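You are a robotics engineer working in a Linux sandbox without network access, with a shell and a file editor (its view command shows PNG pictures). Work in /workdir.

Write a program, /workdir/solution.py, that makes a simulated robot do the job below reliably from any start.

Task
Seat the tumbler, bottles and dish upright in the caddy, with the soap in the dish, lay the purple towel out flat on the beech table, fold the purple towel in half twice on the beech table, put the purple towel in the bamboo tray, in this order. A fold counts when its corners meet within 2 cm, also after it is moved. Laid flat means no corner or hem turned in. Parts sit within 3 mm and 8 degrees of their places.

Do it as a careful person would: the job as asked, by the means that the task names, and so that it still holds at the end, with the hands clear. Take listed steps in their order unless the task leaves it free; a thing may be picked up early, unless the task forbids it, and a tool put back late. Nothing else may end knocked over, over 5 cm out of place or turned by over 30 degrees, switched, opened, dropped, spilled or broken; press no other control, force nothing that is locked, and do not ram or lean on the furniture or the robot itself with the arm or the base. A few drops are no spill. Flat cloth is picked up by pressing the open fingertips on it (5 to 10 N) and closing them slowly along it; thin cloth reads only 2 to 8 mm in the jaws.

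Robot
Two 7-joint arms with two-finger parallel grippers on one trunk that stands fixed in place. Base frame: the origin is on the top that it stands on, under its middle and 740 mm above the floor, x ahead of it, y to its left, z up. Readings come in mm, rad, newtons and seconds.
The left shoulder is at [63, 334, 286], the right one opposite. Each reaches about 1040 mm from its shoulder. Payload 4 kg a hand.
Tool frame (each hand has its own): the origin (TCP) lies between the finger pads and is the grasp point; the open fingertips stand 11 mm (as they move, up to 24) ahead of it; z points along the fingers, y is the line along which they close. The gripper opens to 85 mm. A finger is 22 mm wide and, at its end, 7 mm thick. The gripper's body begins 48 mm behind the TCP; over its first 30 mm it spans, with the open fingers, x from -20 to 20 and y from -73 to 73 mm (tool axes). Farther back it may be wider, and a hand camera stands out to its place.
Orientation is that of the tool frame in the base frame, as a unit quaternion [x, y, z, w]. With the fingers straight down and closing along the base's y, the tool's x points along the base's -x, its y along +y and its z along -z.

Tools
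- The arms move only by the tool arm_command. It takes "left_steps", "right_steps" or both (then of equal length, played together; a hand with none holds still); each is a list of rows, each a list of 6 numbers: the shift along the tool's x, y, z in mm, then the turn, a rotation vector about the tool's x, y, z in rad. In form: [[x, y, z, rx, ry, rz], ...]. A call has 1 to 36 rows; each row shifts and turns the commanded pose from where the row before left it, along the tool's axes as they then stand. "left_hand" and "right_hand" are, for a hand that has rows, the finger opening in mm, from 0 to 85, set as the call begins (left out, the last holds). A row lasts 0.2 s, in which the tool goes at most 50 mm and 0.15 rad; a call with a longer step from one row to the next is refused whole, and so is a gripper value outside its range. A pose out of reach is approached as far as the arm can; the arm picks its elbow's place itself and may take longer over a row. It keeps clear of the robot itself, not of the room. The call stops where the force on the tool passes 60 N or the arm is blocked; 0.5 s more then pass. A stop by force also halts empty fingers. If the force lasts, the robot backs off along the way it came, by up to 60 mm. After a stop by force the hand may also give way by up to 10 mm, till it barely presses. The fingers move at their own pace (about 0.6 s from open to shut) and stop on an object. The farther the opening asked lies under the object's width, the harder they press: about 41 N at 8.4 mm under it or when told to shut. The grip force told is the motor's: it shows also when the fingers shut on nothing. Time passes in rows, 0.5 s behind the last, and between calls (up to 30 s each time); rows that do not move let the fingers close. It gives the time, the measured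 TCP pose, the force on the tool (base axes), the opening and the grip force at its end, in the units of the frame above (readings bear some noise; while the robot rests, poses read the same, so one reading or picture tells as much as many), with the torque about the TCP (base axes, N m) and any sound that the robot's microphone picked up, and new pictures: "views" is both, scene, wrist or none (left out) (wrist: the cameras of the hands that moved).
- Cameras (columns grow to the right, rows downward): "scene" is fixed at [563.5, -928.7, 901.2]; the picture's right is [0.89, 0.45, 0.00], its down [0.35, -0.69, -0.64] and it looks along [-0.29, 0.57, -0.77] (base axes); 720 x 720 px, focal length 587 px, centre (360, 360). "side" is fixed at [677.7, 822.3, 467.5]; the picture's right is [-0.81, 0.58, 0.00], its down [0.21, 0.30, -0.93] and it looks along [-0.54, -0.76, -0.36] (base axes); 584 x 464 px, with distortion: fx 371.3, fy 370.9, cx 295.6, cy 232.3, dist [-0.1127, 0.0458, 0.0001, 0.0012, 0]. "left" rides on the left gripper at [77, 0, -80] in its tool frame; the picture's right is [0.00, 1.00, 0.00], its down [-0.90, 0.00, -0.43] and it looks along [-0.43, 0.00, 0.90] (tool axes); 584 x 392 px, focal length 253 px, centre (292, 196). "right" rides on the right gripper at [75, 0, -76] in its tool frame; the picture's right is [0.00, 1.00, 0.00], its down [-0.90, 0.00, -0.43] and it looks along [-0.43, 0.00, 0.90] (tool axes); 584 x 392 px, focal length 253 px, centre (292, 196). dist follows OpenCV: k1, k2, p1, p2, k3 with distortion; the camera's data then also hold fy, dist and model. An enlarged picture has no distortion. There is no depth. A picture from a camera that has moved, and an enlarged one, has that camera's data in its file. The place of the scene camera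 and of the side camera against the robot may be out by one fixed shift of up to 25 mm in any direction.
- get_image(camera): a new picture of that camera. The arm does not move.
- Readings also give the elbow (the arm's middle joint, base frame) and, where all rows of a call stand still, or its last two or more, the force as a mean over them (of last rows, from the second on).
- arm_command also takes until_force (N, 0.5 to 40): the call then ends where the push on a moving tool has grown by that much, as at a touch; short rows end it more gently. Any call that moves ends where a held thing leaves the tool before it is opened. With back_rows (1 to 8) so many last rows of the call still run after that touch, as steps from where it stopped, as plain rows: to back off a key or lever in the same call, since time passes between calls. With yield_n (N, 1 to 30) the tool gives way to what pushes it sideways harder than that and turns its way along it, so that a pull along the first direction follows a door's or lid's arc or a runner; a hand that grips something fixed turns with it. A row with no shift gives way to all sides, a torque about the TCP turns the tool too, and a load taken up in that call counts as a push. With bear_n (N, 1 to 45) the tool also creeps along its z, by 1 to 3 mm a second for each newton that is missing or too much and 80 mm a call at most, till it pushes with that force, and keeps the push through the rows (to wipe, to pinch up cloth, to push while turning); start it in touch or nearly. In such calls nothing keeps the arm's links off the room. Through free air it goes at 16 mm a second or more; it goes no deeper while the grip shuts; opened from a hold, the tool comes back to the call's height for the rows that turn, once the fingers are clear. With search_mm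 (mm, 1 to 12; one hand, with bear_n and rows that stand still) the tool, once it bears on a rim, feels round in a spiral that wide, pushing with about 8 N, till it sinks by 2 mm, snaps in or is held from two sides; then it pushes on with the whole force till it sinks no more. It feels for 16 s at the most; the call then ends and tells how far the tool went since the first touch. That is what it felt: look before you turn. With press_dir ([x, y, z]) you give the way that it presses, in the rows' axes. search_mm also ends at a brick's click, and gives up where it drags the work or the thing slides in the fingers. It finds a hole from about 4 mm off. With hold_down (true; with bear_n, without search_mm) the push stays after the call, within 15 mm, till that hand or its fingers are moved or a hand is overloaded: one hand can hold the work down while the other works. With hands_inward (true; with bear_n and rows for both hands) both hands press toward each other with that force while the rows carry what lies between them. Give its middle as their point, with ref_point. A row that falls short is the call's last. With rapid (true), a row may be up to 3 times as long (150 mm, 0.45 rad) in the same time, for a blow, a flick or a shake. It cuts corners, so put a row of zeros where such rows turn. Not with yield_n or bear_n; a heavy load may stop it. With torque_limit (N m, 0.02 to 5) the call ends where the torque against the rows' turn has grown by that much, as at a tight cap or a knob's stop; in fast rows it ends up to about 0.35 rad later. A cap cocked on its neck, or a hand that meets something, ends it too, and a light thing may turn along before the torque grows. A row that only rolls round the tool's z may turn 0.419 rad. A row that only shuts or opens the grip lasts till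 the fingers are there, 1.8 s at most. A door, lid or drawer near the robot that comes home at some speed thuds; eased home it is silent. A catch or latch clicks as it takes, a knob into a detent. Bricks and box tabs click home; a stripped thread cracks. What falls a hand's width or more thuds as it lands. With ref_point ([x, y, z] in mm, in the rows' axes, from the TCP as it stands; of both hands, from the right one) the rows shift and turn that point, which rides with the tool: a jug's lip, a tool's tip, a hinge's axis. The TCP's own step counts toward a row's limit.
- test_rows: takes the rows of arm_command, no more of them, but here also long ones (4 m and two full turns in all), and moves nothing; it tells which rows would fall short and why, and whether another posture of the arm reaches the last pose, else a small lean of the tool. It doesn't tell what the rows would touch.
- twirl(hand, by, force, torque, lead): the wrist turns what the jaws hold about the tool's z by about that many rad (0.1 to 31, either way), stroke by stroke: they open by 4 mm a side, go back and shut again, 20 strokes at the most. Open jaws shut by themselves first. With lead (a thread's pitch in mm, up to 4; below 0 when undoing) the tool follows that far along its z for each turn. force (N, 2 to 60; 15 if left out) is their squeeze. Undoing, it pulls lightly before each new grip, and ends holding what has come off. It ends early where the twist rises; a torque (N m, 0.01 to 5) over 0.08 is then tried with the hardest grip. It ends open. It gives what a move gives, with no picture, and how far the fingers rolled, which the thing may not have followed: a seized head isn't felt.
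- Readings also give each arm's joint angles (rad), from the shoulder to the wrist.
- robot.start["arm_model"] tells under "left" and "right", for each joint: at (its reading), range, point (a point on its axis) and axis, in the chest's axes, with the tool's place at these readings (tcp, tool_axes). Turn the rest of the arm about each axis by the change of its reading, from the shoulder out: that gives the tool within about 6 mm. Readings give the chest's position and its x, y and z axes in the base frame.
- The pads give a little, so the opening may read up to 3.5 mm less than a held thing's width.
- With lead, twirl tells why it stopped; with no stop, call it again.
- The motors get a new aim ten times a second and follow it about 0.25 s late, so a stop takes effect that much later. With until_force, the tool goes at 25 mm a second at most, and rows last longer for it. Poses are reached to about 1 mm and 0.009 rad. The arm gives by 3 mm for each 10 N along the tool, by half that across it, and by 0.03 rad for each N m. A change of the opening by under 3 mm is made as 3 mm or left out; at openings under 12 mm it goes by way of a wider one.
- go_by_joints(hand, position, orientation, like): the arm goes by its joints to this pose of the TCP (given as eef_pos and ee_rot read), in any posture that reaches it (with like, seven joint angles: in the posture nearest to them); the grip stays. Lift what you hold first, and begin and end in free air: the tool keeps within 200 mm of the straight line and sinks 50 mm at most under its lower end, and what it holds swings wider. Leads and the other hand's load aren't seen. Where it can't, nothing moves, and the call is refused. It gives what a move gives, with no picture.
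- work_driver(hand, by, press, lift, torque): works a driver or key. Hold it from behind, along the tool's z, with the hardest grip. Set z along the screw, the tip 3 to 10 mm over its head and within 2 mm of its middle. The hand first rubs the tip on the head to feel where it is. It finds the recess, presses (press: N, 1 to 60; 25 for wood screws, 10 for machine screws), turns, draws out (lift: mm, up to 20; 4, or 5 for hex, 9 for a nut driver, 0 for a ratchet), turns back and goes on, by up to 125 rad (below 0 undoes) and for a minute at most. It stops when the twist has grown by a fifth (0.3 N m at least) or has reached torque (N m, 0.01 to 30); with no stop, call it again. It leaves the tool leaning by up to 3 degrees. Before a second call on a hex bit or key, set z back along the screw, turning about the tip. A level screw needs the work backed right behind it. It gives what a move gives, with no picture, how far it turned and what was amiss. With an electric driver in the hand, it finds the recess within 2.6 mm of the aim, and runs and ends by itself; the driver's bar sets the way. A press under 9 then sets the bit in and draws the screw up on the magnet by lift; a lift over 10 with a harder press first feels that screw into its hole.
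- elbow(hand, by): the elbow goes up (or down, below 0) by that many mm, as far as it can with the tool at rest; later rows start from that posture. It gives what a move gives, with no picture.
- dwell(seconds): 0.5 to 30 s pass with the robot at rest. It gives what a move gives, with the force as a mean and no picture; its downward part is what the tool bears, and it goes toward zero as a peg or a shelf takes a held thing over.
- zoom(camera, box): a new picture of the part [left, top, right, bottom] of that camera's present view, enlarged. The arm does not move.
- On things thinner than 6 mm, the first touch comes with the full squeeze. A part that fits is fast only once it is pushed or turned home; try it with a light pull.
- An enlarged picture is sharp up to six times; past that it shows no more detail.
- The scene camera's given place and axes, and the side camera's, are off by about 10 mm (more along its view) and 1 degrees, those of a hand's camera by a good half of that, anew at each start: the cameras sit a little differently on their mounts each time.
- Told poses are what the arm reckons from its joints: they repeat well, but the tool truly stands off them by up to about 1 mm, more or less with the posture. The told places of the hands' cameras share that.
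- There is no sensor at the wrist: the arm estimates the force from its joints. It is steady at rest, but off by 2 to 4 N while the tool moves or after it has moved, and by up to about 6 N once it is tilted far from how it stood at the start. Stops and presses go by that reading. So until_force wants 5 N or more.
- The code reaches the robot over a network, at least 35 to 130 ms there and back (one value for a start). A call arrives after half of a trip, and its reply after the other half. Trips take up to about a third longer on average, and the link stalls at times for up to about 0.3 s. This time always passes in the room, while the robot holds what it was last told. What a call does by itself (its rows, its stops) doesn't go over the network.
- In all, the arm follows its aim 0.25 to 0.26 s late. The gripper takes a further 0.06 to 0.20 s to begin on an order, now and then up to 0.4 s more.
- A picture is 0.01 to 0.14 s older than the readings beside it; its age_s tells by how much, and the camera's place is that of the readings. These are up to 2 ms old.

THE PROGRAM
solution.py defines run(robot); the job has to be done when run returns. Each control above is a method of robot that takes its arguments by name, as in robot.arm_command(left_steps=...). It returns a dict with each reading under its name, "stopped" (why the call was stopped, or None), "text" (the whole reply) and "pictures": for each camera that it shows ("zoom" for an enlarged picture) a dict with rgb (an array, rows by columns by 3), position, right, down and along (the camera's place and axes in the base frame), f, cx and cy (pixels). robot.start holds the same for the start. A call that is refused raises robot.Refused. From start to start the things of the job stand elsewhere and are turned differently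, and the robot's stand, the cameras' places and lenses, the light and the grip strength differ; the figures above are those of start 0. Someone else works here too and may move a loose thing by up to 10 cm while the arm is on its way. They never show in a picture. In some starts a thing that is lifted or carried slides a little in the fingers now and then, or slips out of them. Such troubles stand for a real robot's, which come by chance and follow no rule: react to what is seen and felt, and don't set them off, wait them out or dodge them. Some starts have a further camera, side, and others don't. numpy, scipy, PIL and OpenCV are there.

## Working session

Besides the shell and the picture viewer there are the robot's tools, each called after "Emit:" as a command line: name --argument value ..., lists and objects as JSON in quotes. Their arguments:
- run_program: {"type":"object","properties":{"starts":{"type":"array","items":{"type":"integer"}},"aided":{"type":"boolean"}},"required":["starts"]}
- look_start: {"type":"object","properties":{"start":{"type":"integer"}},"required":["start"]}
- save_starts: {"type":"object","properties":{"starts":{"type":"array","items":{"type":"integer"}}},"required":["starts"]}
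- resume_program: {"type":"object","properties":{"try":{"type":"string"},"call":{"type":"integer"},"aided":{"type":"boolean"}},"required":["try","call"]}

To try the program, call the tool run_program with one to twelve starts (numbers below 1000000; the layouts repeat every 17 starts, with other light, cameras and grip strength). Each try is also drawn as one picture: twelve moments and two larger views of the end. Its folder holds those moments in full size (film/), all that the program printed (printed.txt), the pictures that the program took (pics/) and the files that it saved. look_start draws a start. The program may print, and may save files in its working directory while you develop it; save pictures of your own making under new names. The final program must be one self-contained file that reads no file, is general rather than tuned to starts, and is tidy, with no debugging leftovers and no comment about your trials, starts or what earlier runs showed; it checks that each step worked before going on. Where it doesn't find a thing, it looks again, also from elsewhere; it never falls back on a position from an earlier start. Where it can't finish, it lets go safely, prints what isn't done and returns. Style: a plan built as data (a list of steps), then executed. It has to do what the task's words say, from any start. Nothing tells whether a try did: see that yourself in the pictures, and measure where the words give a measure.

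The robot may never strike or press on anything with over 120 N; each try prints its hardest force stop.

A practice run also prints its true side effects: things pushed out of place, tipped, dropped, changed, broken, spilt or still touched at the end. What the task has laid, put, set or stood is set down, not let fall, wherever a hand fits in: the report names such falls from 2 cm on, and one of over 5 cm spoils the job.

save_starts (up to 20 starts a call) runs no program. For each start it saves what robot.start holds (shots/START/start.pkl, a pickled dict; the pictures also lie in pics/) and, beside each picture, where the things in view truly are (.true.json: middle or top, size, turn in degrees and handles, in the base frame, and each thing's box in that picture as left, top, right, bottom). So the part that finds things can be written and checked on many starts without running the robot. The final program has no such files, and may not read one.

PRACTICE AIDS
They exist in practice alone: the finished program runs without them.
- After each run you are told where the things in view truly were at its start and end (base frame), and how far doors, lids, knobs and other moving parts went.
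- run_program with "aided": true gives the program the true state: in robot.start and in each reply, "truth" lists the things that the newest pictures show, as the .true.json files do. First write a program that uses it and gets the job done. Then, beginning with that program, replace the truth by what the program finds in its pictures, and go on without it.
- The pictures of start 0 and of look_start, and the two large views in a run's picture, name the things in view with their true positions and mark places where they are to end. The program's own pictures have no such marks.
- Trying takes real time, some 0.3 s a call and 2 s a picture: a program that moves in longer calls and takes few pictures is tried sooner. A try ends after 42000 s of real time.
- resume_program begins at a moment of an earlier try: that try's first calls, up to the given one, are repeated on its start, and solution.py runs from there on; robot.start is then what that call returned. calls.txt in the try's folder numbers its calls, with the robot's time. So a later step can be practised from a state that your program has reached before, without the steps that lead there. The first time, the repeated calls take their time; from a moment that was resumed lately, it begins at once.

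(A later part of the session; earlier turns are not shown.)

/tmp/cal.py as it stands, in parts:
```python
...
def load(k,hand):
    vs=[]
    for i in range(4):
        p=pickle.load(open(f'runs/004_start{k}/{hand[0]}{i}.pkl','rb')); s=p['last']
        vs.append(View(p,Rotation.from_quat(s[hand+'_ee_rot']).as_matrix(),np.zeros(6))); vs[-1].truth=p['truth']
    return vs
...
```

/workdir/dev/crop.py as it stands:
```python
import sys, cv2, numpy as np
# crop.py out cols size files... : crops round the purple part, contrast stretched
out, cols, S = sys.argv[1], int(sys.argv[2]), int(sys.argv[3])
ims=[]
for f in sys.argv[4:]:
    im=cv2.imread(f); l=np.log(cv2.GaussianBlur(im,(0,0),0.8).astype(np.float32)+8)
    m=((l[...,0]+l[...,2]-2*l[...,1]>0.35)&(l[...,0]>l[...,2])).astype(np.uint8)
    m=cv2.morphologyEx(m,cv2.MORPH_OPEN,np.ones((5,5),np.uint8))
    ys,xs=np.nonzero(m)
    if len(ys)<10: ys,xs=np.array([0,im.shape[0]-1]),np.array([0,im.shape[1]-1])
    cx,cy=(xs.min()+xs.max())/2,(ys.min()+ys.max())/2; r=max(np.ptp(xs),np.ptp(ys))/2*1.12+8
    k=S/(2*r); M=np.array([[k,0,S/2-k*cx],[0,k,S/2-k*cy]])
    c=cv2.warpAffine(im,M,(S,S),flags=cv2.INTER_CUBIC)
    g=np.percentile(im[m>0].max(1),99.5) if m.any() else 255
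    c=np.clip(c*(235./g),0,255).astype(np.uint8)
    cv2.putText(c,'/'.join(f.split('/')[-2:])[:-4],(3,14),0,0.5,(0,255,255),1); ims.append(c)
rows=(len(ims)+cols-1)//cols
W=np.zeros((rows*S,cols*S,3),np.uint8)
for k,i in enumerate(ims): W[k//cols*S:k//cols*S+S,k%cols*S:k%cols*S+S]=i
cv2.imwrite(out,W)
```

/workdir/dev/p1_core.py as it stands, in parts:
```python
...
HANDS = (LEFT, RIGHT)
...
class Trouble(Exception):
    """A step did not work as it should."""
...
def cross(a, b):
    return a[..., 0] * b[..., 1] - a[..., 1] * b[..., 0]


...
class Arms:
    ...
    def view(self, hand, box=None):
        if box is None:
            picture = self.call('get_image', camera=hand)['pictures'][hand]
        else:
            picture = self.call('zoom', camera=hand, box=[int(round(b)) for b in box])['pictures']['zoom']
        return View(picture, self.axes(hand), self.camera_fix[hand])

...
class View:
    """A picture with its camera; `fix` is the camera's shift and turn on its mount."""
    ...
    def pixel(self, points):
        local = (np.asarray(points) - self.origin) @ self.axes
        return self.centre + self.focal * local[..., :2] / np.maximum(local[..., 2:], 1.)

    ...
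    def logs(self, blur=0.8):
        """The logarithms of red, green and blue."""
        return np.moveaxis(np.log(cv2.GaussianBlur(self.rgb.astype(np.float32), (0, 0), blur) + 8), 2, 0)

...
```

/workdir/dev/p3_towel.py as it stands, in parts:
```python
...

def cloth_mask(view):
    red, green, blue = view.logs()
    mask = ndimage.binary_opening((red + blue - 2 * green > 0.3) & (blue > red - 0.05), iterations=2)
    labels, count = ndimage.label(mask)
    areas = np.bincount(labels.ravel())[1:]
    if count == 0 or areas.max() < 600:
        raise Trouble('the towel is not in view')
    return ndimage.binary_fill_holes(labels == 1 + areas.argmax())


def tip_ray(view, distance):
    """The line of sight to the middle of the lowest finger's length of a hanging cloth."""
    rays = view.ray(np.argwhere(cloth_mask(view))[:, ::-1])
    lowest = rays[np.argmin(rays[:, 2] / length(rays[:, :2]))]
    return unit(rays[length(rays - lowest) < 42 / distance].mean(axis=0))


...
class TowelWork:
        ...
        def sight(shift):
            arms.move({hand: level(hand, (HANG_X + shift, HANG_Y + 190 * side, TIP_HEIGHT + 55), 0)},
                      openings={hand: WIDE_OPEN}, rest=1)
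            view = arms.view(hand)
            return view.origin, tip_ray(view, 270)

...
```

```bash
cd /workdir && for s in 0 1 2 3 4 5; do echo "== $s"; ls runs/010_start$s/*survey*.png | xargs -n1 basename | tr '\n' ' '; echo; grep -h "FIX\|TROUBLE\|pinch" runs/010_start$s/log.txt | grep -v "hang_from" | sed 's/(\[\[.*//' | cut -c1-150; done
```

```text
== 0
015_flatten_survey.png 054_flatten_survey.png 056_flatten_survey.png 064_flatten_survey.png 066_flatten_survey.png 
FIX {'left': [-0.21, 4.03, -9.77, 0.07, 0.02, 0.75], 'right': [10.94, -0.63, -16.07, 0.49, -0.11, 0.02]}
TROUBLE the jaws caught no cloth
== 1
015_flatten_survey.png 075_flatten_survey.png 077_flatten_survey.png 116_flatten_survey.png 118_flatten_survey.png 
FIX {'left': [-3.35, -2.25, 1.87, 0.15, -0.35, -0.47], 'right': [-1.84, -0.15, 16.1, -0.02, 0.02, 0.07]}
== 2
014_flatten_survey.png 048_flatten_survey.png 097_flatten_survey.png 099_flatten_survey.png 101_flatten_survey.png 111_flatten_survey.png 
FIX {'left': [-0.98, 3.65, -1.55, 1.02, -0.04, -0.23], 'right': [2.65, 12.05, 3.61, 0.57, -0.29, -0.07]}
TROUBLE the hanging tip was not caught
103_drape_pinch t189 L[258, -44, 28]w60.1F2 R[407, -210, 30]w60.4F3 
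104_drape_pinch t192 L[260, -44, 28]w4.0F8 R[408, -210, 30]w4.0F8 
113_drape_pinch t217 L[341, 69, 30]w60.4F2 R[324, -197, 29]w60.1F3 
114_drape_pinch t223 L[342, 69, 27]w0.0F8 R[324, -197, 27]w0.0F8 
TROUBLE Traceback (most recent call last):
    self.pinch(plan[0], opening, force)
  File "solution.py", line 609, in pinch
== 3
014_flatten_survey.png 054_flatten_survey.png 056_flatten_survey.png 058_flatten_survey.png 068_flatten_survey.png 070_flatten_survey.png 072_flatten_survey.png 082_flatten_survey.png 093_flatten_survey.png 
FIX {'left': [-4.81, 4.82, 7.8, 0.08, -0.02, 0.72], 'right': [3.56, -6.8, 5.13, 0.06, 0.21, -0.21]}
060_drape_pinch t116 L[277, 18, 31]w60.0F2 R[412, -151, 31]w60.0F2 
061_drape_pinch t118 L[277, 18, 27]w0.0F7 R[412, -150, 31]w4.8F8 
TROUBLE the jaws caught no cloth
074_drape_pinch t149 L[275, 14, 29]w60.5F3 R[413, -152, 31]w60.0F1 
075_drape_pinch t151 L[276, 13, 29]w3.5F8 R[413, -152, 30]w4.8F8 
084_drape_pinch t177 L[545, -189, 30]w60.5F2 R[108, -158, 33]w60.5F1 
085_drape_pinch t179 L[546, -190, 28]w0.0F7 R[107, -158, 32]w3.2F10 
TROUBLE the jaws caught no cloth
== 4
014_flatten_survey.png 055_flatten_survey.png 057_flatten_survey.png 059_flatten_survey.png 069_flatten_survey.png 071_flatten_survey.png 081_flatten_survey.png 083_flatten_survey.png 093_flatten_survey.png 095_flatten_survey.png 
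FIX {'left': [-2.33, 1.9, 0.93, 0.13, 0.55, -0.21], 'right': [-1.48, -2.17, -6.14, -0.31, 0.21, -0.0]}
061_drape_pinch t121 L[292, -45, 29]w59.9F1 R[414, -179, 31]w60.3F2 
062_drape_pinch t123 L[292, -46, 27]w0.0F9 R[415, -179, 31]w10.7F6 
TROUBLE the jaws caught no cloth
073_drape_pinch t149 L[292, -47, 30]w60.3F1 R[415, -180, 30]w60.3F2 
074_drape_pinch t154 L[292, -48, 27]w1.1F9 R[416, -180, 30]w9.6F8 
TROUBLE the jaws caught no cloth
085_drape_pinch t179 L[291, -48, 31]w60.3F1 R[416, -183, 31]w60.3F1 
086_drape_pinch t181 L[291, -49, 27]w0.0F8 R[418, -184, 30]w9.6F9 
TROUBLE the jaws caught no cloth
== 5
015_flatten_survey.png 061_flatten_survey.png 063_flatten_survey.png 065_flatten_survey.png 073_flatten_survey.png 075_flatten_survey.png 077_flatten_survey.png 087_flatten_survey.png 095_flatten_survey.png 
FIX {'left': [0.29, 6.3, -9.04, 0.56, -0.27, 0.25], 'right': [6.35, 4.8, -4.03, 0.77, -0.24, 0.1]}
067_drape_pinch t123 L[264, -45, 30]w60.4F3 R[409, -226, 30]w60.4F2 
068_drape_pinch t125 L[264, -46, 27]w0.0F10 R[409, -226, 28]w0.0F7 
TROUBLE the jaws caught no cloth
079_drape_pinch t152 L[264, -44, 30]w60.4F3 R[395, -235, 30]w60.4F2 
080_drape_pinch t154 L[264, -45, 28]w2.7F9 R[395, -235, 32]w4.1F9 
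089_drape_pinch t179 L[558, 31, 32]w60.9F2 R[114, 55, 32]w60.4F3 
090_drape_pinch t181 L[558, 31, 29]w0.0F4 R[115, 54, 31]w0.0F3 
TROUBLE the jaws caught no cloth
```

```bash
cd /workdir && python dev/crop.py /tmp/a.png 4 380 runs/010_start0/056_flatten_survey.png runs/010_start1/077_flatten_survey.png runs/010_start1/118_flatten_survey.png runs/010_start2/101_flatten_survey.png runs/010_start3/058_flatten_survey.png runs/010_start4/059_flatten_survey.png runs/010_start5/065_flatten_survey.png runs/010_start2/111_flatten_survey.png runs/010_start3/082_flatten_survey.png runs/010_start3/093_flatten_survey.png runs/010_start5/087_flatten_survey.png runs/010_start5/095_flatten_survey.png; grep -h "RECT\|EDGES" runs/010_start[01]/log.txt | cut -c1-330
```

```text
RECT (array([ 306.2, -129.2]), array([ 0.9, -0.5]), array([216.4, 235.2])) 37379 [([373.0, -225.0], 104), ([456.0, -89.0], 79)] ([[408, -120, 3], [247, -200, 3], [180, -143, 14], [431, -62, 5]], 0.25)
EDGES []
RECT (array([427.1,  57.7]), array([ 1. , -0.2]), array([256.9, 544.9])) 85742 [([591.0, 298.0], 106), ([342.0, 269.0], 93), ([275.0, -24.0], 92), ([370.0, -211.0], 89), ([421.0, -203.0], 115)] ([[275, -24, 5], [571, 281, 3], [344, 263, 10], [369, -209, 9]], 0.58)
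EDGES []
RECT (array([426.1,  57.9]), array([ 1. , -0.2]), array([255.2, 544.7])) 85581 [([592.0, 295.0], 110), ([342.0, 269.0], 93), ([275.0, -24.0], 92), ([370.0, -211.0], 90), ([420.0, -204.0], 114)] ([[275, -24, 5], [572, 281, 3], [344, 263, 10], [369, -209, 9]], 0.58)
EDGES []
RECT (array([ 305.8, -130.1]), array([ 0.9, -0.5]), array([215.4, 235.9])) 37186 [([372.0, -225.0], 105), ([455.0, -89.0], 80)] ([[408, -120, 3], [247, -200, 3], [180, -142, 14], [431, -62, 5]], 0.25)
EDGES []
RECT (array([452.9, -26.4]), array([1. , 0.1]), array([292. , 504.4])) 95710 [([303.0, 201.0], 100), ([433.0, -280.0], 100)] ([[315, 196, 9], [377, -234, 8], [312, -159, 3], [588, 208, 1]], 0.64)
EDGES []
RECT (array([386.1,  45.9]), array([ 1. , -0.3]), array([245.4, 543.3])) 75018 [([488.0, 302.0], 86), ([224.0, -50.0], 94)] ([[467, 91, 3], [424, -245, 31], [225, -51, 4], [488, 295, 9]], 0.52)
EDGES []
```

View /tmp/a.png

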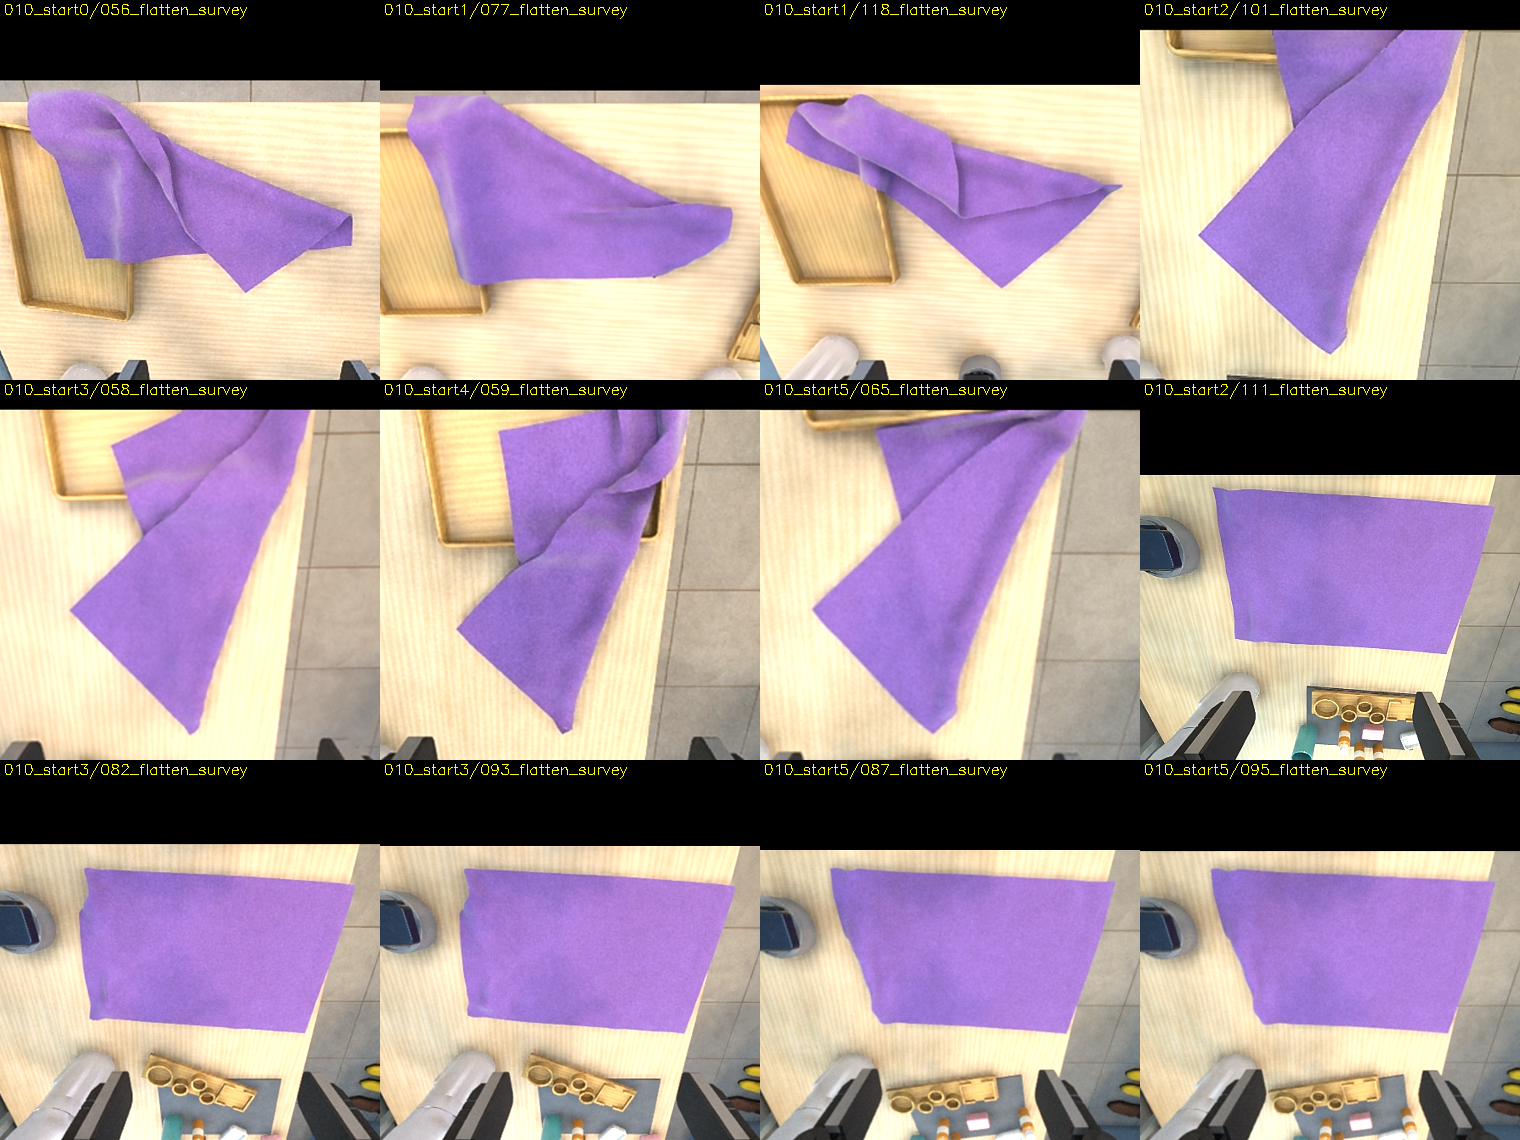

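```bash
cd /workdir && cat runs/006_start0/printed.txt | cut -c1-200 | head -40; grep -n "def pinch" -A16 dev/old_p3.py; sed -n 112,116p runs/010_start2/calls.txt | cut -c1-300; ls runs/010_start2 | head -5; ls runs/010_start2/pics | head
```

```text
178:    def pinch(self, grips, opening=PINCH_OPENING, thickness=CLOTH, force=PINCH_FORCE):
179-        """Presses the open fingertips on the cloth and shuts them; `grips` gives each hand's place and yaw."""
180-        paths = {}
181-        for hand, (point, yaw) in grips.items():
182-            down = reachable(hand, (*point, finger_reach(opening) + thickness + 2), yaw, direction(yaw))
183-            paths[hand] = [down._replace(position=down.position + rise * UP) for rise in (110, 40, 0)]
184-        self.arms.move(paths, openings={hand: opening for hand in grips})
185-        self.arms.grip({hand: 0 for hand in grips}, bear_n=force)
186-
187-    def holds(self, hand):
188-        return EMPTY_JAWS < self.arms.opening(hand) < 45
189-
190-    def check_hold(self, *hands):
191-        for hand in hands:
192-            if not self.holds(hand):
193-                raise Trouble(f'the {hand} hand holds no cloth')
194-
--
214:    def pinch_point(self, hand, find, thickness=CLOTH):
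215-        """Pinches at the outline's point that `find` looks for, and looks again if the jaws come up empty."""
216-        for force, opening in ((8, 60), (12, 68), (12, 75)):
217-            outline, index = find()
218-            self.pinch(self.grip_at(hand, outline, index), opening, thickness, force)
219-            if self.holds(hand):
220-                return
221-            self.release([hand])
222-        raise Trouble(f'the {hand} hand cannot pinch the cloth')
223-
224-    def is_free(self, point, margin):
225-        return self.low + margin < point[1] < self.high - margin and 110 < point[0] < TABLE_FRONT - margin
226-
227-    def take_rim(self, toward):
228-        """The left hand takes the heap where it reaches farthest the given way."""
229-        def find():
230-            outline = self.survey(cloth_height=3 * CLOTH)
112 213.0 s arm_command
113 217.4 s arm_command
114 223.0 s arm_command
115 223.1 s get_image
002_calibrate.pkl
002_calibrate.png
003_calibrate.pkl
003_calibrate.png
005_calibrate.pkl
000_left.json
000_left.png
000_right.json
000_right.png
000_scene.json
000_scene.png
000_side.json
000_side.png
003_right.json
003_right.png
```

```bash
cd /workdir && ls runs/006_start0 | head -30 | tr '\n' ' '; head -30 runs/006_start0/log.txt | cut -c1-260; python - <<'EOF'
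import pickle
d=pickle.load(open('runs/010_start2/115_folds_scene.pkl','rb')) if False else None
import glob
for f in sorted(glob.glob('runs/010_start2/11[15]*.pkl')):
    d=pickle.load(open(f,'rb')); print(f, d['last']['text'][:600])
EOF
```

```text
calls.txt film film.png log.txt pics printed.txt s0.pkl s0.png s1.pkl s1.png s2.pkl s2.png s3.pkl s3.png s4.pkl s4.png s5.pkl s5.png s6.pkl s6.png solution.py u0.pkl u0.png u1.pkl u1.png u2.pkl u2.png u3.pkl u3.png u4.pkl     bear 0.8s z-ext 17.9 F2.1 shut 3.3s z 30.6 F8.6 w 8.1
hang t=14.1 real=127 l [ 358.4 -129.6  516.1] F[-0.3, -0.8, -1.8] w7.1 [[390, -213, 287], [368, -134, 25], [407, -59, 107], [392, -135, 464]] 0.11
0 (40, 28, 0, 8, (0,)) corner [ 342. -143.    3.] dir 104
    bear 0.8s z-ext 5.6 F1.9 shut 5.6s z 27.5 F9.0 w 1.6
STOP stopped in row 3 (right hand): the held thing left the tool; the commanded pose is now the measured one
    up w 0.7 corner-tcp [  9.2 -46.9 -80.5]
    moved [-11.   0.   0.] 35.0
1 (50, 35, 0, 8, (0,)) corner [ 331. -143.    3.] dir 100
    bear 0.8s z-ext 5.6 F0.2 shut 5.6s z 27.6 F8.3 w 4.8
    up w 4.8 corner-tcp [  2.  -33.8 -41. ]
    moved [-5.  6.  0.] 49.7
2 (60, 42, 0, 8, (0,)) corner [ 326. -137.    3.] dir 98
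    bear 0.9s z-ext 4.9 F-0.5 shut 5.6s z 27.6 F8.2 w 6.4
    up w 6.0 corner-tcp [  8.9 -37.7 -18.2]
    moved [-9. -1.  0.] 64.1
3 (70, 50, 0, 8, (0,)) corner [ 317. -138.    3.] dir 98
    bear 0.8s z-ext 5.0 F1.8 shut 5.6s z 27.8 F8.1 w 6.0
    up w 6.0 corner-tcp [ 21.4 -32.3  -6.2]
    moved [-11.   0.   0.] 78.4
4 (50, 45, 0, 8, (0,)) corner [ 306. -138.    3.] dir 95
    bear 0.9s z-ext 5.3 F2.1 shut 2.2s z 27.6 F7.9 w 3.9
    up w 3.9 corner-tcp [  3.8 -32.8   1.7]
    moved [-5. -1.  0.] 89.6
5 (40, 40, 0, 8, (0,)) corner [ 301. -139.    3.] dir 95
    bear 0.9s z-ext 4.6 F3.1 shut 5.6s z 27.9 F8.9 w 3.9
    up w 3.7 corner-tcp [ -0.3 -39.7 -26.2]
    moved [-5.  0.  0.] 103.7
runs/010_start2/111_flatten_survey.pkl taken
runs/010_start2/115_scene.pkl taken
```

```bash
cd /workdir && for s in 0 1 2 3 5 6; do awk '/^[0-9]+ \(/{sub(/ corner.*/,""); printf "%s", $0} /^    bear/{if(n++) printf " |%s", $0} /^    up/{print " up", $3}' runs/006_start$s/log.txt; done | sed 's/  */ /g' | cut -c1-130; grep -n "def pinch" -A22 runs/006_start0/solution.py
```

```text
0 (40, 28, 0, 8, (0,)) | bear 0.8s z-ext 5.6 F1.9 shut 5.6s z 27.5 F9.0 w 1.6 up 0.7
1 (50, 35, 0, 8, (0,)) | bear 0.8s z-ext 5.6 F0.2 shut 5.6s z 27.6 F8.3 w 4.8 up 4.8
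2 (60, 42, 0, 8, (0,)) | bear 0.9s z-ext 4.9 F-0.5 shut 5.6s z 27.6 F8.2 w 6.4 up 6.0
3 (70, 50, 0, 8, (0,)) | bear 0.8s z-ext 5.0 F1.8 shut 5.6s z 27.8 F8.1 w 6.0 up 6.0
4 (50, 45, 0, 8, (0,)) | bear 0.9s z-ext 5.3 F2.1 shut 2.2s z 27.6 F7.9 w 3.9 up 3.9
5 (40, 40, 0, 8, (0,)) | bear 0.9s z-ext 4.6 F3.1 shut 5.6s z 27.9 F8.9 w 3.9 up 3.7
0 (50, 35, 0, 8, (0.66, 0.33, 0)) | bear 0.7s z-ext 5.0 F1.0 shut 3.9s z 27.6 F7.7 w 3.1 up 3.1
1 (60, 42, 0, 8, (0.66, 0.33, 0)) | bear 0.7s z-ext 5.0 F-0.4 shut 4.8s z 27.4 F8.5 w 4.3 up 4.3
2 (40, 30, 0, 8, (0.5, 0)) | bear 0.8s z-ext 5.9 F-0.1 shut 3.2s z 27.5 F8.4 w 4.0 up 3.6
3 (60, 35, 0, 8, (0,)) | bear 0.8s z-ext 5.3 F0.0 shut 2.7s z 27.3 F9.2 w 4.0 up 4.0
4 (50, 35, 0, 12, (0,)) | bear 0.8s z-ext 4.1 F1.1 shut 2.7s z 27.1 F10.8 w 4.0 up 4.0
5 (60, 42, 0, 5, (0,)) | bear 0.8s z-ext 5.9 F-1.2 shut 5.3s z 27.5 F5.1 w 4.3 up 4.3
0 (50, 40, 90, 8, (0,)) | bear 0.7s z-ext 7.9 F4.2 shut 2.6s z 29.5 F8.0 w 5.0 up 4.3
1 (60, 30, 90, 8, (0,)) | bear 0.8s z-ext 6.4 F3.0 shut 2.6s z 28.8 F6.8 w 4.3 up 4.3
2 (60, 45, 90, 8, (0,)) | bear 0.8s z-ext 7.1 F4.6 shut 3.4s z 29.4 F8.6 w 4.3 up 4.3
3 (70, 25, 90, 8, (0,)) | bear 0.8s z-ext 7.7 F3.9 shut 5.6s z 30.0 F7.9 w 7.9 up 7.6
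4 (50, 25, 90, 8, (0,)) | bear 0.8s z-ext 6.4 F4.6 shut 2.4s z 29.5 F7.7 w 5.0 up 5.0
5 (40, 35, 90, 8, (0,)) | bear 0.8s z-ext 7.0 F5.8 shut 1.8s z 31.1 F8.4 w 7.9 up 7.9
0 (50, 40, 45, 8, (0,)) | bear 0.7s z-ext 4.6 F2.5 shut 2.1s z 27.5 F8.6 w 4.5 up 4.5
1 (60, 45, 45, 8, (0,)) | bear 0.7s z-ext 4.9 F2.0 shut 5.6s z 27.8 F7.7 w 6.0 up 5.5
2 (40, 35, 45, 8, (0,)) | bear 0.8s z-ext 4.9 F1.5 shut 5.5s z 27.5 F7.7 w 4.0 up 3.5
3 (60, 32, 45, 8, (0,)) | bear 0.7s z-ext 4.8 F-0.2 shut 1.9s z 30.3 F12.2 w 6.5 up 6.5
4 (50, 40, -45, 8, (0,)) | bear 0.7s z-ext 4.5 F0.1 shut 5.6s z 28.3 F8.1 w 6.5 up 4.8
5 (60, 45, -45, 8, (0,)) | bear 0.7s z-ext 4.9 F1.5 shut 2.5s z 28.8 F10.0 w 8.0 up 6.5
0 (85, 55, 0, 8, (0,)) | bear 0.8s z-ext 5.3 F1.5 shut 3.0s z 27.5 F9.6 w 6.5 up 6.5
1 (85, 40, 0, 8, (0,)) | bear 0.7s z-ext 6.2 F1.3 shut 5.6s z 27.4 F7.8 w 7.7 up 7.1
2 (70, 40, 0, 8, (0,)) | bear 0.8s z-ext 5.3 F-1.0 shut 2.4s z 27.6 F7.8 w 4.8 up 4.1
3 (60, 42, 0, 8, (0,)) | bear 0.8s z-ext 5.9 F0.9 shut 2.6s z 27.7 F8.9 w 4.4 up 4.4
4 (50, 35, 0, 8, (0,)) | bear 0.8s z-ext 5.5 F0.9 shut 2.3s z 27.2 F8.0 w 4.1 up 4.1
5 (45, 32, 0, 8, (0,)) | bear 0.7s z-ext 5.7 F2.2 shut 5.6s z 26.9 F8.1 w 7.1 up 4.1
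0 (60, 42, 0, 12, (0,)) | bear 0.8s z-ext 4.2 F3.3 shut 5.6s z 27.5 F11.9 w 7.5 up 4.5
1 (50, 35, 0, 15, (0,)) | bear 0.9s z-ext 3.4 F7.6 shut 5.5s z 27.0 F15.1 w 6.5 up 5.2
2 (40, 30, 0, 12, (0,)) | bear 0.7s z-ext 4.5 F2.2 shut 5.6s z 27.2 F11.9 w 5.2 up 4.8
3 (60, 50, 0, 8, (0,)) | bear 0.8s z-ext 5.3 F0.0 shut 5.6s z 27.8 F9.0 w 6.8 up 6.5
4 (55, 40, 0, 8, (0,)) | bear 0.8s z-ext 5.5 F0.6 shut 2.2s z 27.5 F5.5 w 4.5 up 4.5
5 (55, 40, 0, 8, (0,)) | bear 0.8s z-ext 5.7 F1.2 shut 2.0s z 27.2 F9.8 w 4.8 up 4.8
114:def pinch(g,h,xy,a,w,f=8,steps=(0,),top=8,pre=True):
115-    y=best_yaw(h,xy,a)
116-    g.move(**{h:[((*xy,80),y,(0,0)),((*xy,ext(w)+top),y,(0,0))],h+'_hand':w})
117-    t=g.last['time']
118-    if pre: g.grip(**{h:w},n=1,bear_n=f)
119-    s=f"bear {g.last['time']-t:.1f}s z-ext {g.pos(h)[2]-ext(w):.1f} F{g.last[h+'_contact_force'][2]}"; t=g.last['time']
120-    for v in steps: g.grip(**{h:v*w},n=1,bear_n=f)
121-    log('   ',s,f"shut {g.last['time']-t:.1f}s z {g.pos(h)[2]:.1f} F{g.last[h+'_contact_force'][2]} w {g.last[h+'_opening']}")
122-def run(robot):
123-    g = Rig(robot)
124-    k=[5635,11558,8997,10946,9846,10753].index(which(robot))
125-    g.move(right=((400,-420,300),200,(0,0)),left=((400,-100,150),90,(0,0)))
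126-    pinch(g,'left',(400,-100),90,w=60,top=20)
127-    g.move(left=[((400,-100,200),),at('left',(360,-130,520))]); g.pic('scene'); g.say('hang','left')
128-    c=g.corners(); i=c[:,2].argmin(); z=520-c[i,2]
129-    g.move(left=[at('left',(360,-130,z+10)),at('left',(360,230,z-290))],step=35)
130-    # w, inset, turn, force, steps
131-    T=[[(40,28,0,8,(0,)),(50,35,0,8,(0,)),(60,42,0,8,(0,)),(70,50,0,8,(0,)),(50,45,0,8,(0,)),(40,40,0,8,(0,))],
132-       [(50,35,0,8,(.66,.33,0)),(60,42,0,8,(.66,.33,0)),(40,30,0,8,(.5,0)),(60,35,0,8,(0,)),(50,35,0,12,(0,)),(60,42,0,5,(0,))],
133-       [(50,40,90,8,(0,)),(60,30,90,8,(0,)),(60,45,90,8,(0,)),(70,25,90,8,(0,)),(50,25,90,8,(0,)),(40,35,90,8,(0,))],
134-       [(50,40,45,8,(0,)),(60,45,45,8,(0,)),(40,35,45,8,(0,)),(60,32,45,8,(0,)),(50,40,-45,8,(0,)),(60,45,-45,8,(0,))],
135-       [(85,55,0,8,(0,)),(85,40,0,8,(0,)),(70,40,0,8,(0,)),(60,42,0,8,(0,)),(50,35,0,8,(0,)),(45,32,0,8,(0,))],
136-       [(60,42,0,12,(0,)),(50,35,0,15,(0,)),(40,30,0,12,(0,)),(60,50,0,8,(0,)),(55,40,0,8,(0,)),(55,40,0,8,(0,))]][k]
```

```bash
cd /workdir && ls runs/010_start0/*.png | xargs -n1 basename | tr '\n' ' '; grep -h "MEET\|TIP\|take_tip" runs/010_start2/log.txt | grep -v PIC | cut -c1-190 | head -24
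```

```text
002_calibrate.png 003_calibrate.png 005_calibrate.png 006_calibrate.png 008_calibrate.png 009_calibrate.png 011_calibrate.png 012_calibrate.png 015_flatten_survey.png 020_hang_from_scene.png 022_take_tip_sight.png 025_take_tip_sight.png 027_take_tip_sight.png 030_take_tip_scene.png 032_hand_over_scene.png 036_take_tip_sight.png 039_take_tip_sight.png 041_take_tip_sight.png 044_take_tip_scene.png 046_lay_diagonal_scene.png 049_lay_diagonal_scene.png 054_flatten_survey.png 056_flatten_survey.png 060_flatten_scene.png 064_flatten_survey.png 066_flatten_survey.png film.png 020_take_tip_sight t49 L[441, 140, 295]w85.1F1 ([[425,-34,521],[394,-3,272],[468,-57,390],[484,-49,770]],0.12)  
022_take_tip_take_tip t51 R[440, -49, 626]w3.6F4 ([[423,-32,374],[394,-1,124],[470,-52,243],[481,-46,622]],0.12)  
023_take_tip_sight t52 L[379, 139, 295]w85.1F3 ([[422,-27,374],[396,3,124],[461,-53,243],[482,-46,623]],0.12)  
025_take_tip_sight t54 L[500, 140, 294]w85.1F1 ([[423,-30,374],[395,3,124],[463,-54,244],[482,-46,622]],0.12)  
MEET (array([406.3, -13.6, 184.2]), np.float64(1.2169782790814145))
027_take_tip_sight t55 L[440, 140, 296]w85.1F2 ([[425,-33,374],[394,-1,124],[470,-53,244],[481,-46,622]],0.12)  
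029_take_tip_take_tip t57 R[440, -50, 686]w3.6F3 ([[424,-32,434],[393,-1,184],[464,-53,303],[481,-48,682]],0.12)  
030_take_tip_sight t58 L[380, 139, 295]w85.1F3 ([[426,-34,433],[393,-3,184],[471,-54,303],[481,-48,682]],0.12)  
032_take_tip_sight t60 L[500, 140, 294]w85.1F3 ([[425,-33,433],[394,-3,184],[469,-53,302],[481,-48,682]],0.12)  
MEET (array([396.8,  22.5, 233.9]), np.float64(16.079516825807513))
034_take_tip_sight t61 L[440, 140, 295]w85.1F3 ([[425,-33,433],[395,-1,184],[467,-55,303],[481,-48,682]],0.12)  
036_take_tip_take_tip t62 R[440, -50, 679]w3.6F4 ([[425,-33,427],[394,0,177],[469,-53,296],[482,-47,676]],0.13)  
037_take_tip_sight t64 L[380, 140, 296]w85.1F2 ([[425,-31,427],[394,0,177],[467,-54,296],[482,-47,676]],0.12)  
039_take_tip_sight t65 L[500, 139, 294]w85.1F2 ([[425,-32,427],[393,-1,177],[467,-54,296],[482,-47,676]],0.12)  
MEET (array([397.5,  22.9, 225.4]), np.float64(15.166371736550863))
054_take_tip_sight t105 L[441, 140, 295]w85.1F2 ([[471,6,699],[420,34,508],[492,24,551],[473,-44,652]],0.12)  
056_take_tip_take_tip t108 R[438, -49, 470]w8.2F3 ([[466,8,397],[420,34,207],[486,26,249],[468,-42,350]],0.12)  
057_take_tip_sight t110 L[380, 140, 296]w85.1F3 ([[465,8,397],[415,33,207],[486,26,248],[468,-42,350]],0.12)  
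059_take_tip_sight t111 L[500, 139, 294]w85.1F2 ([[466,8,397],[418,34,207],[487,26,249],[468,-42,350]],0.12)  
MEET (array([427.9,  40. , 232.1]), np.float64(2.239472517151941))
061_take_tip_take_tip t113 L[428, 39, 232]w85.1F3 ([[466,8,397],[420,30,207],[486,26,249],[468,-42,350]],0.12)  
062_take_tip_take_tip t119 L[429, 39, 233]w5.6F4 ([[465,8,397],[430,31,208],[485,26,248],[467,-42,350]],0.11)  
TIP 252.73135935217854
068_take_tip_sight t130 R[440, -241, 295]w84.8F5 ([[447,-78,320],[435,-58,800],[451,-15,589],[445,-12,223]],0.11)  
```

```bash
cd /workdir && python dev/crop.py /tmp/a.png 6 256 runs/010_start0/{020_hang*,027_take*,030_take*,032_hand*,041_take*,044_take*,046_lay*,049_lay*}.png runs/010_start2/{031,033}_take_tip_sight.png $(ls runs/010_start1/*lay_diagonal_scene.png) $(ls runs/010_start3/*lay_diagonal_scene.png) $(ls runs/010_start5/*lay_diagonal_scene.png)
```

```text
(no output)
```

View /tmp/a.png

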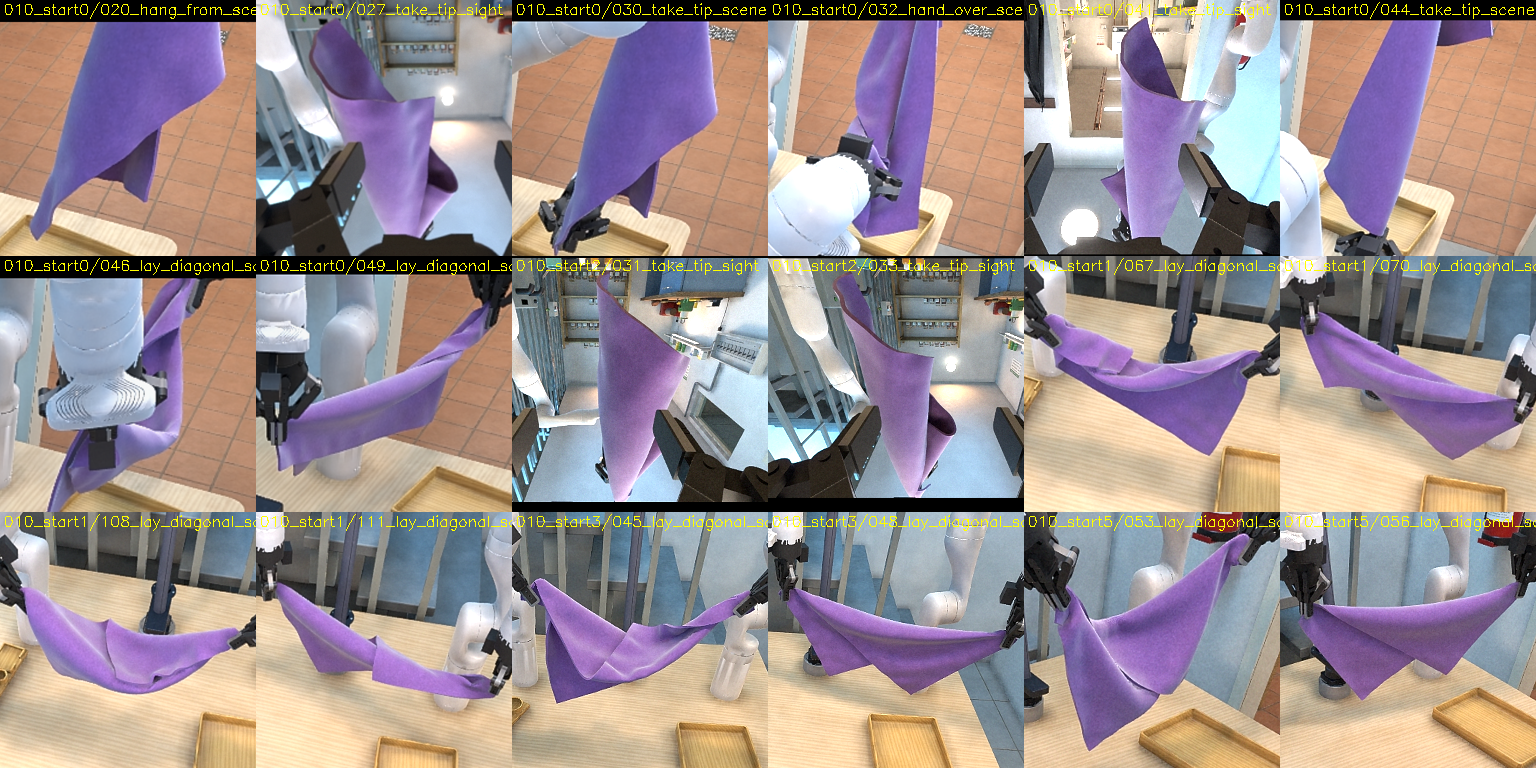

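```bash
cd /workdir && cat > dev/ld.py <<'EOF'
# loads the library parts and saved pictures for offline work
import pickle,glob,sys,os,numpy as np,cv2
exec(''.join(open('/workdir/dev/'+f).read() for f in ('p1_core.py','p2_caddy.py','p3_towel.py') if os.path.exists('/workdir/dev/'+f)))
np.set_printoptions(precision=1,suppress=True,linewidth=200)
def load(f,fix=None):
    d=pickle.load(open(f,'rb')); h=d.get('camera') or {'r':'right','l':'left'}[os.path.basename(f)[0]]
    if h in HANDS: v=View(d,Rotation.from_quat(d['last'][h+'_ee_rot']).as_matrix(),np.zeros(6) if fix is None else d['fix'][h] if fix is True else fix)
    else: v=View(d,np.eye(3),np.zeros(6))
    v.d=d; v.hand=h; v.truth=d.get('truth') or d['last'].get('truth') or []
    return v
def towel(v): return next((np.array(t['own_corners']) for t in v.truth if 'own_corners' in t),None)
EOF
cat > /tmp/t.py <<'EOF'
exec(open('/workdir/dev/ld.py').read())
tiles=[]
for f in sorted(glob.glob('/workdir/runs/010_start*/*sight.pkl')):
    v=load(f); c=towel(v); tip=c[c[:,2].argmin()]; p=v.pixel(tip)
    r=tip_ray(v,270); e=np.linalg.norm(np.cross(r,tip+[0,0,26]-v.origin))
    if e>22:
        m=cloth_mask(v); im=v.rgb.copy(); im[m^ndimage.binary_erosion(m)]=(0,255,0)
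        cv2.circle(im,tuple(p.astype(int)),3,(255,0,0),-1); cv2.circle(im,tuple(v.pixel(v.origin+r*200).astype(int)),3,(255,255,0),-1)
        M=np.float32([[1,0,100-p[0]],[0,1,50-p[1]]]); t=cv2.warpAffine(im,M,(200,200)); cv2.putText(t,f[23:29]+' %d'%e,(2,12),0,.45,(0,255,255)); tiles.append(t)
print(len(tiles),len(glob.glob('/workdir/runs/010_start*/*sight.pkl')))
tiles=tiles[:21]
while len(tiles)%7: tiles.append(tiles[0]*0)
cv2.imwrite('/tmp/a.png',np.vstack([np.hstack(tiles[i:i+7]) for i in range(0,len(tiles),7)])[:,:,::-1])
EOF
python /tmp/t.py
```

```text
19 63
```

View /tmp/a.png

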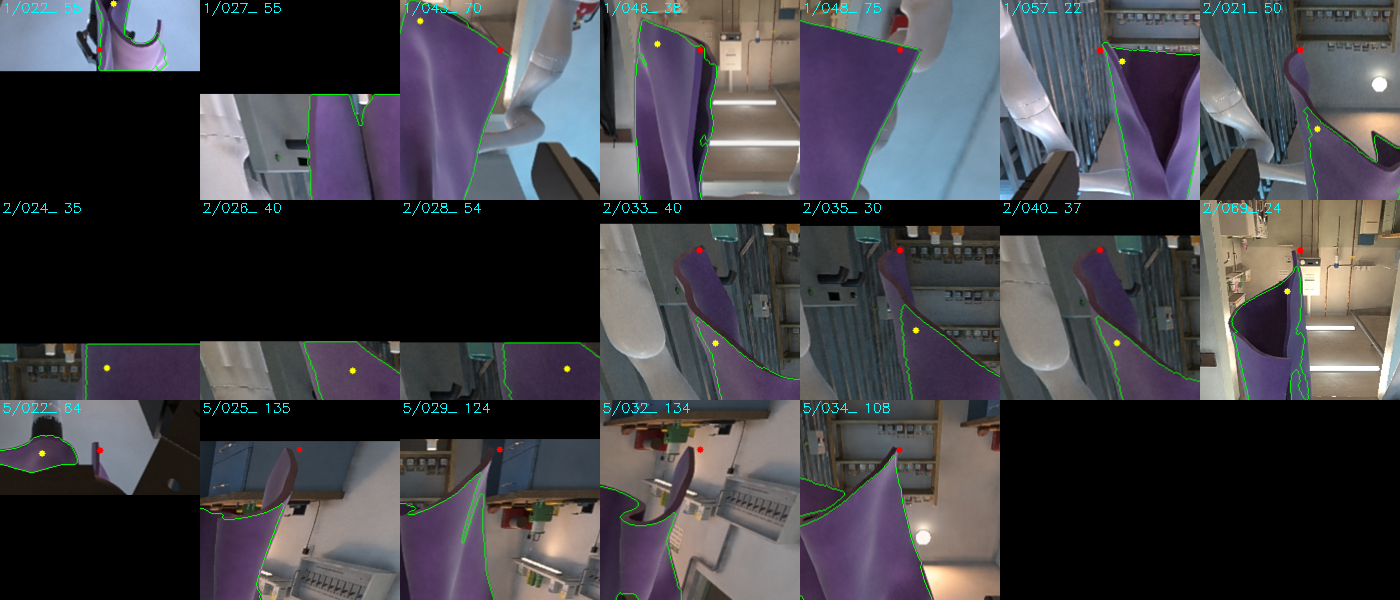

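```bash
cd /workdir && python - <<'EOF'
s=open('/workdir/dev/p3_towel.py').read()
i=s.index("def cloth_mask"); j=s.index("def tip_ray")
s=s[:i]+'''def cloth_mask(view):
    """The patch of purplish pixels that holds the most surely purple ones."""
    red, green, blue = view.logs()
    sure = ndimage.binary_opening((red + blue - 2 * green > 0.3) & (blue > red - 0.05), iterations=2)
    likely = ndimage.binary_opening((red + blue - 2 * green > 0.22) & (blue > green - 0.02) & (red > green + 0.03))
    labels, _ = ndimage.label(sure | likely)
    areas = np.bincount(labels[sure], minlength=1)
    if areas.max() < 600:
        raise Trouble('the towel is not in view')
    return ndimage.binary_fill_holes(labels == areas.argmax())


'''+s[j:]
open('/workdir/dev/p3_towel.py','w').write(s)
EOF
python /tmp/t.py
```

```text
11 63
```

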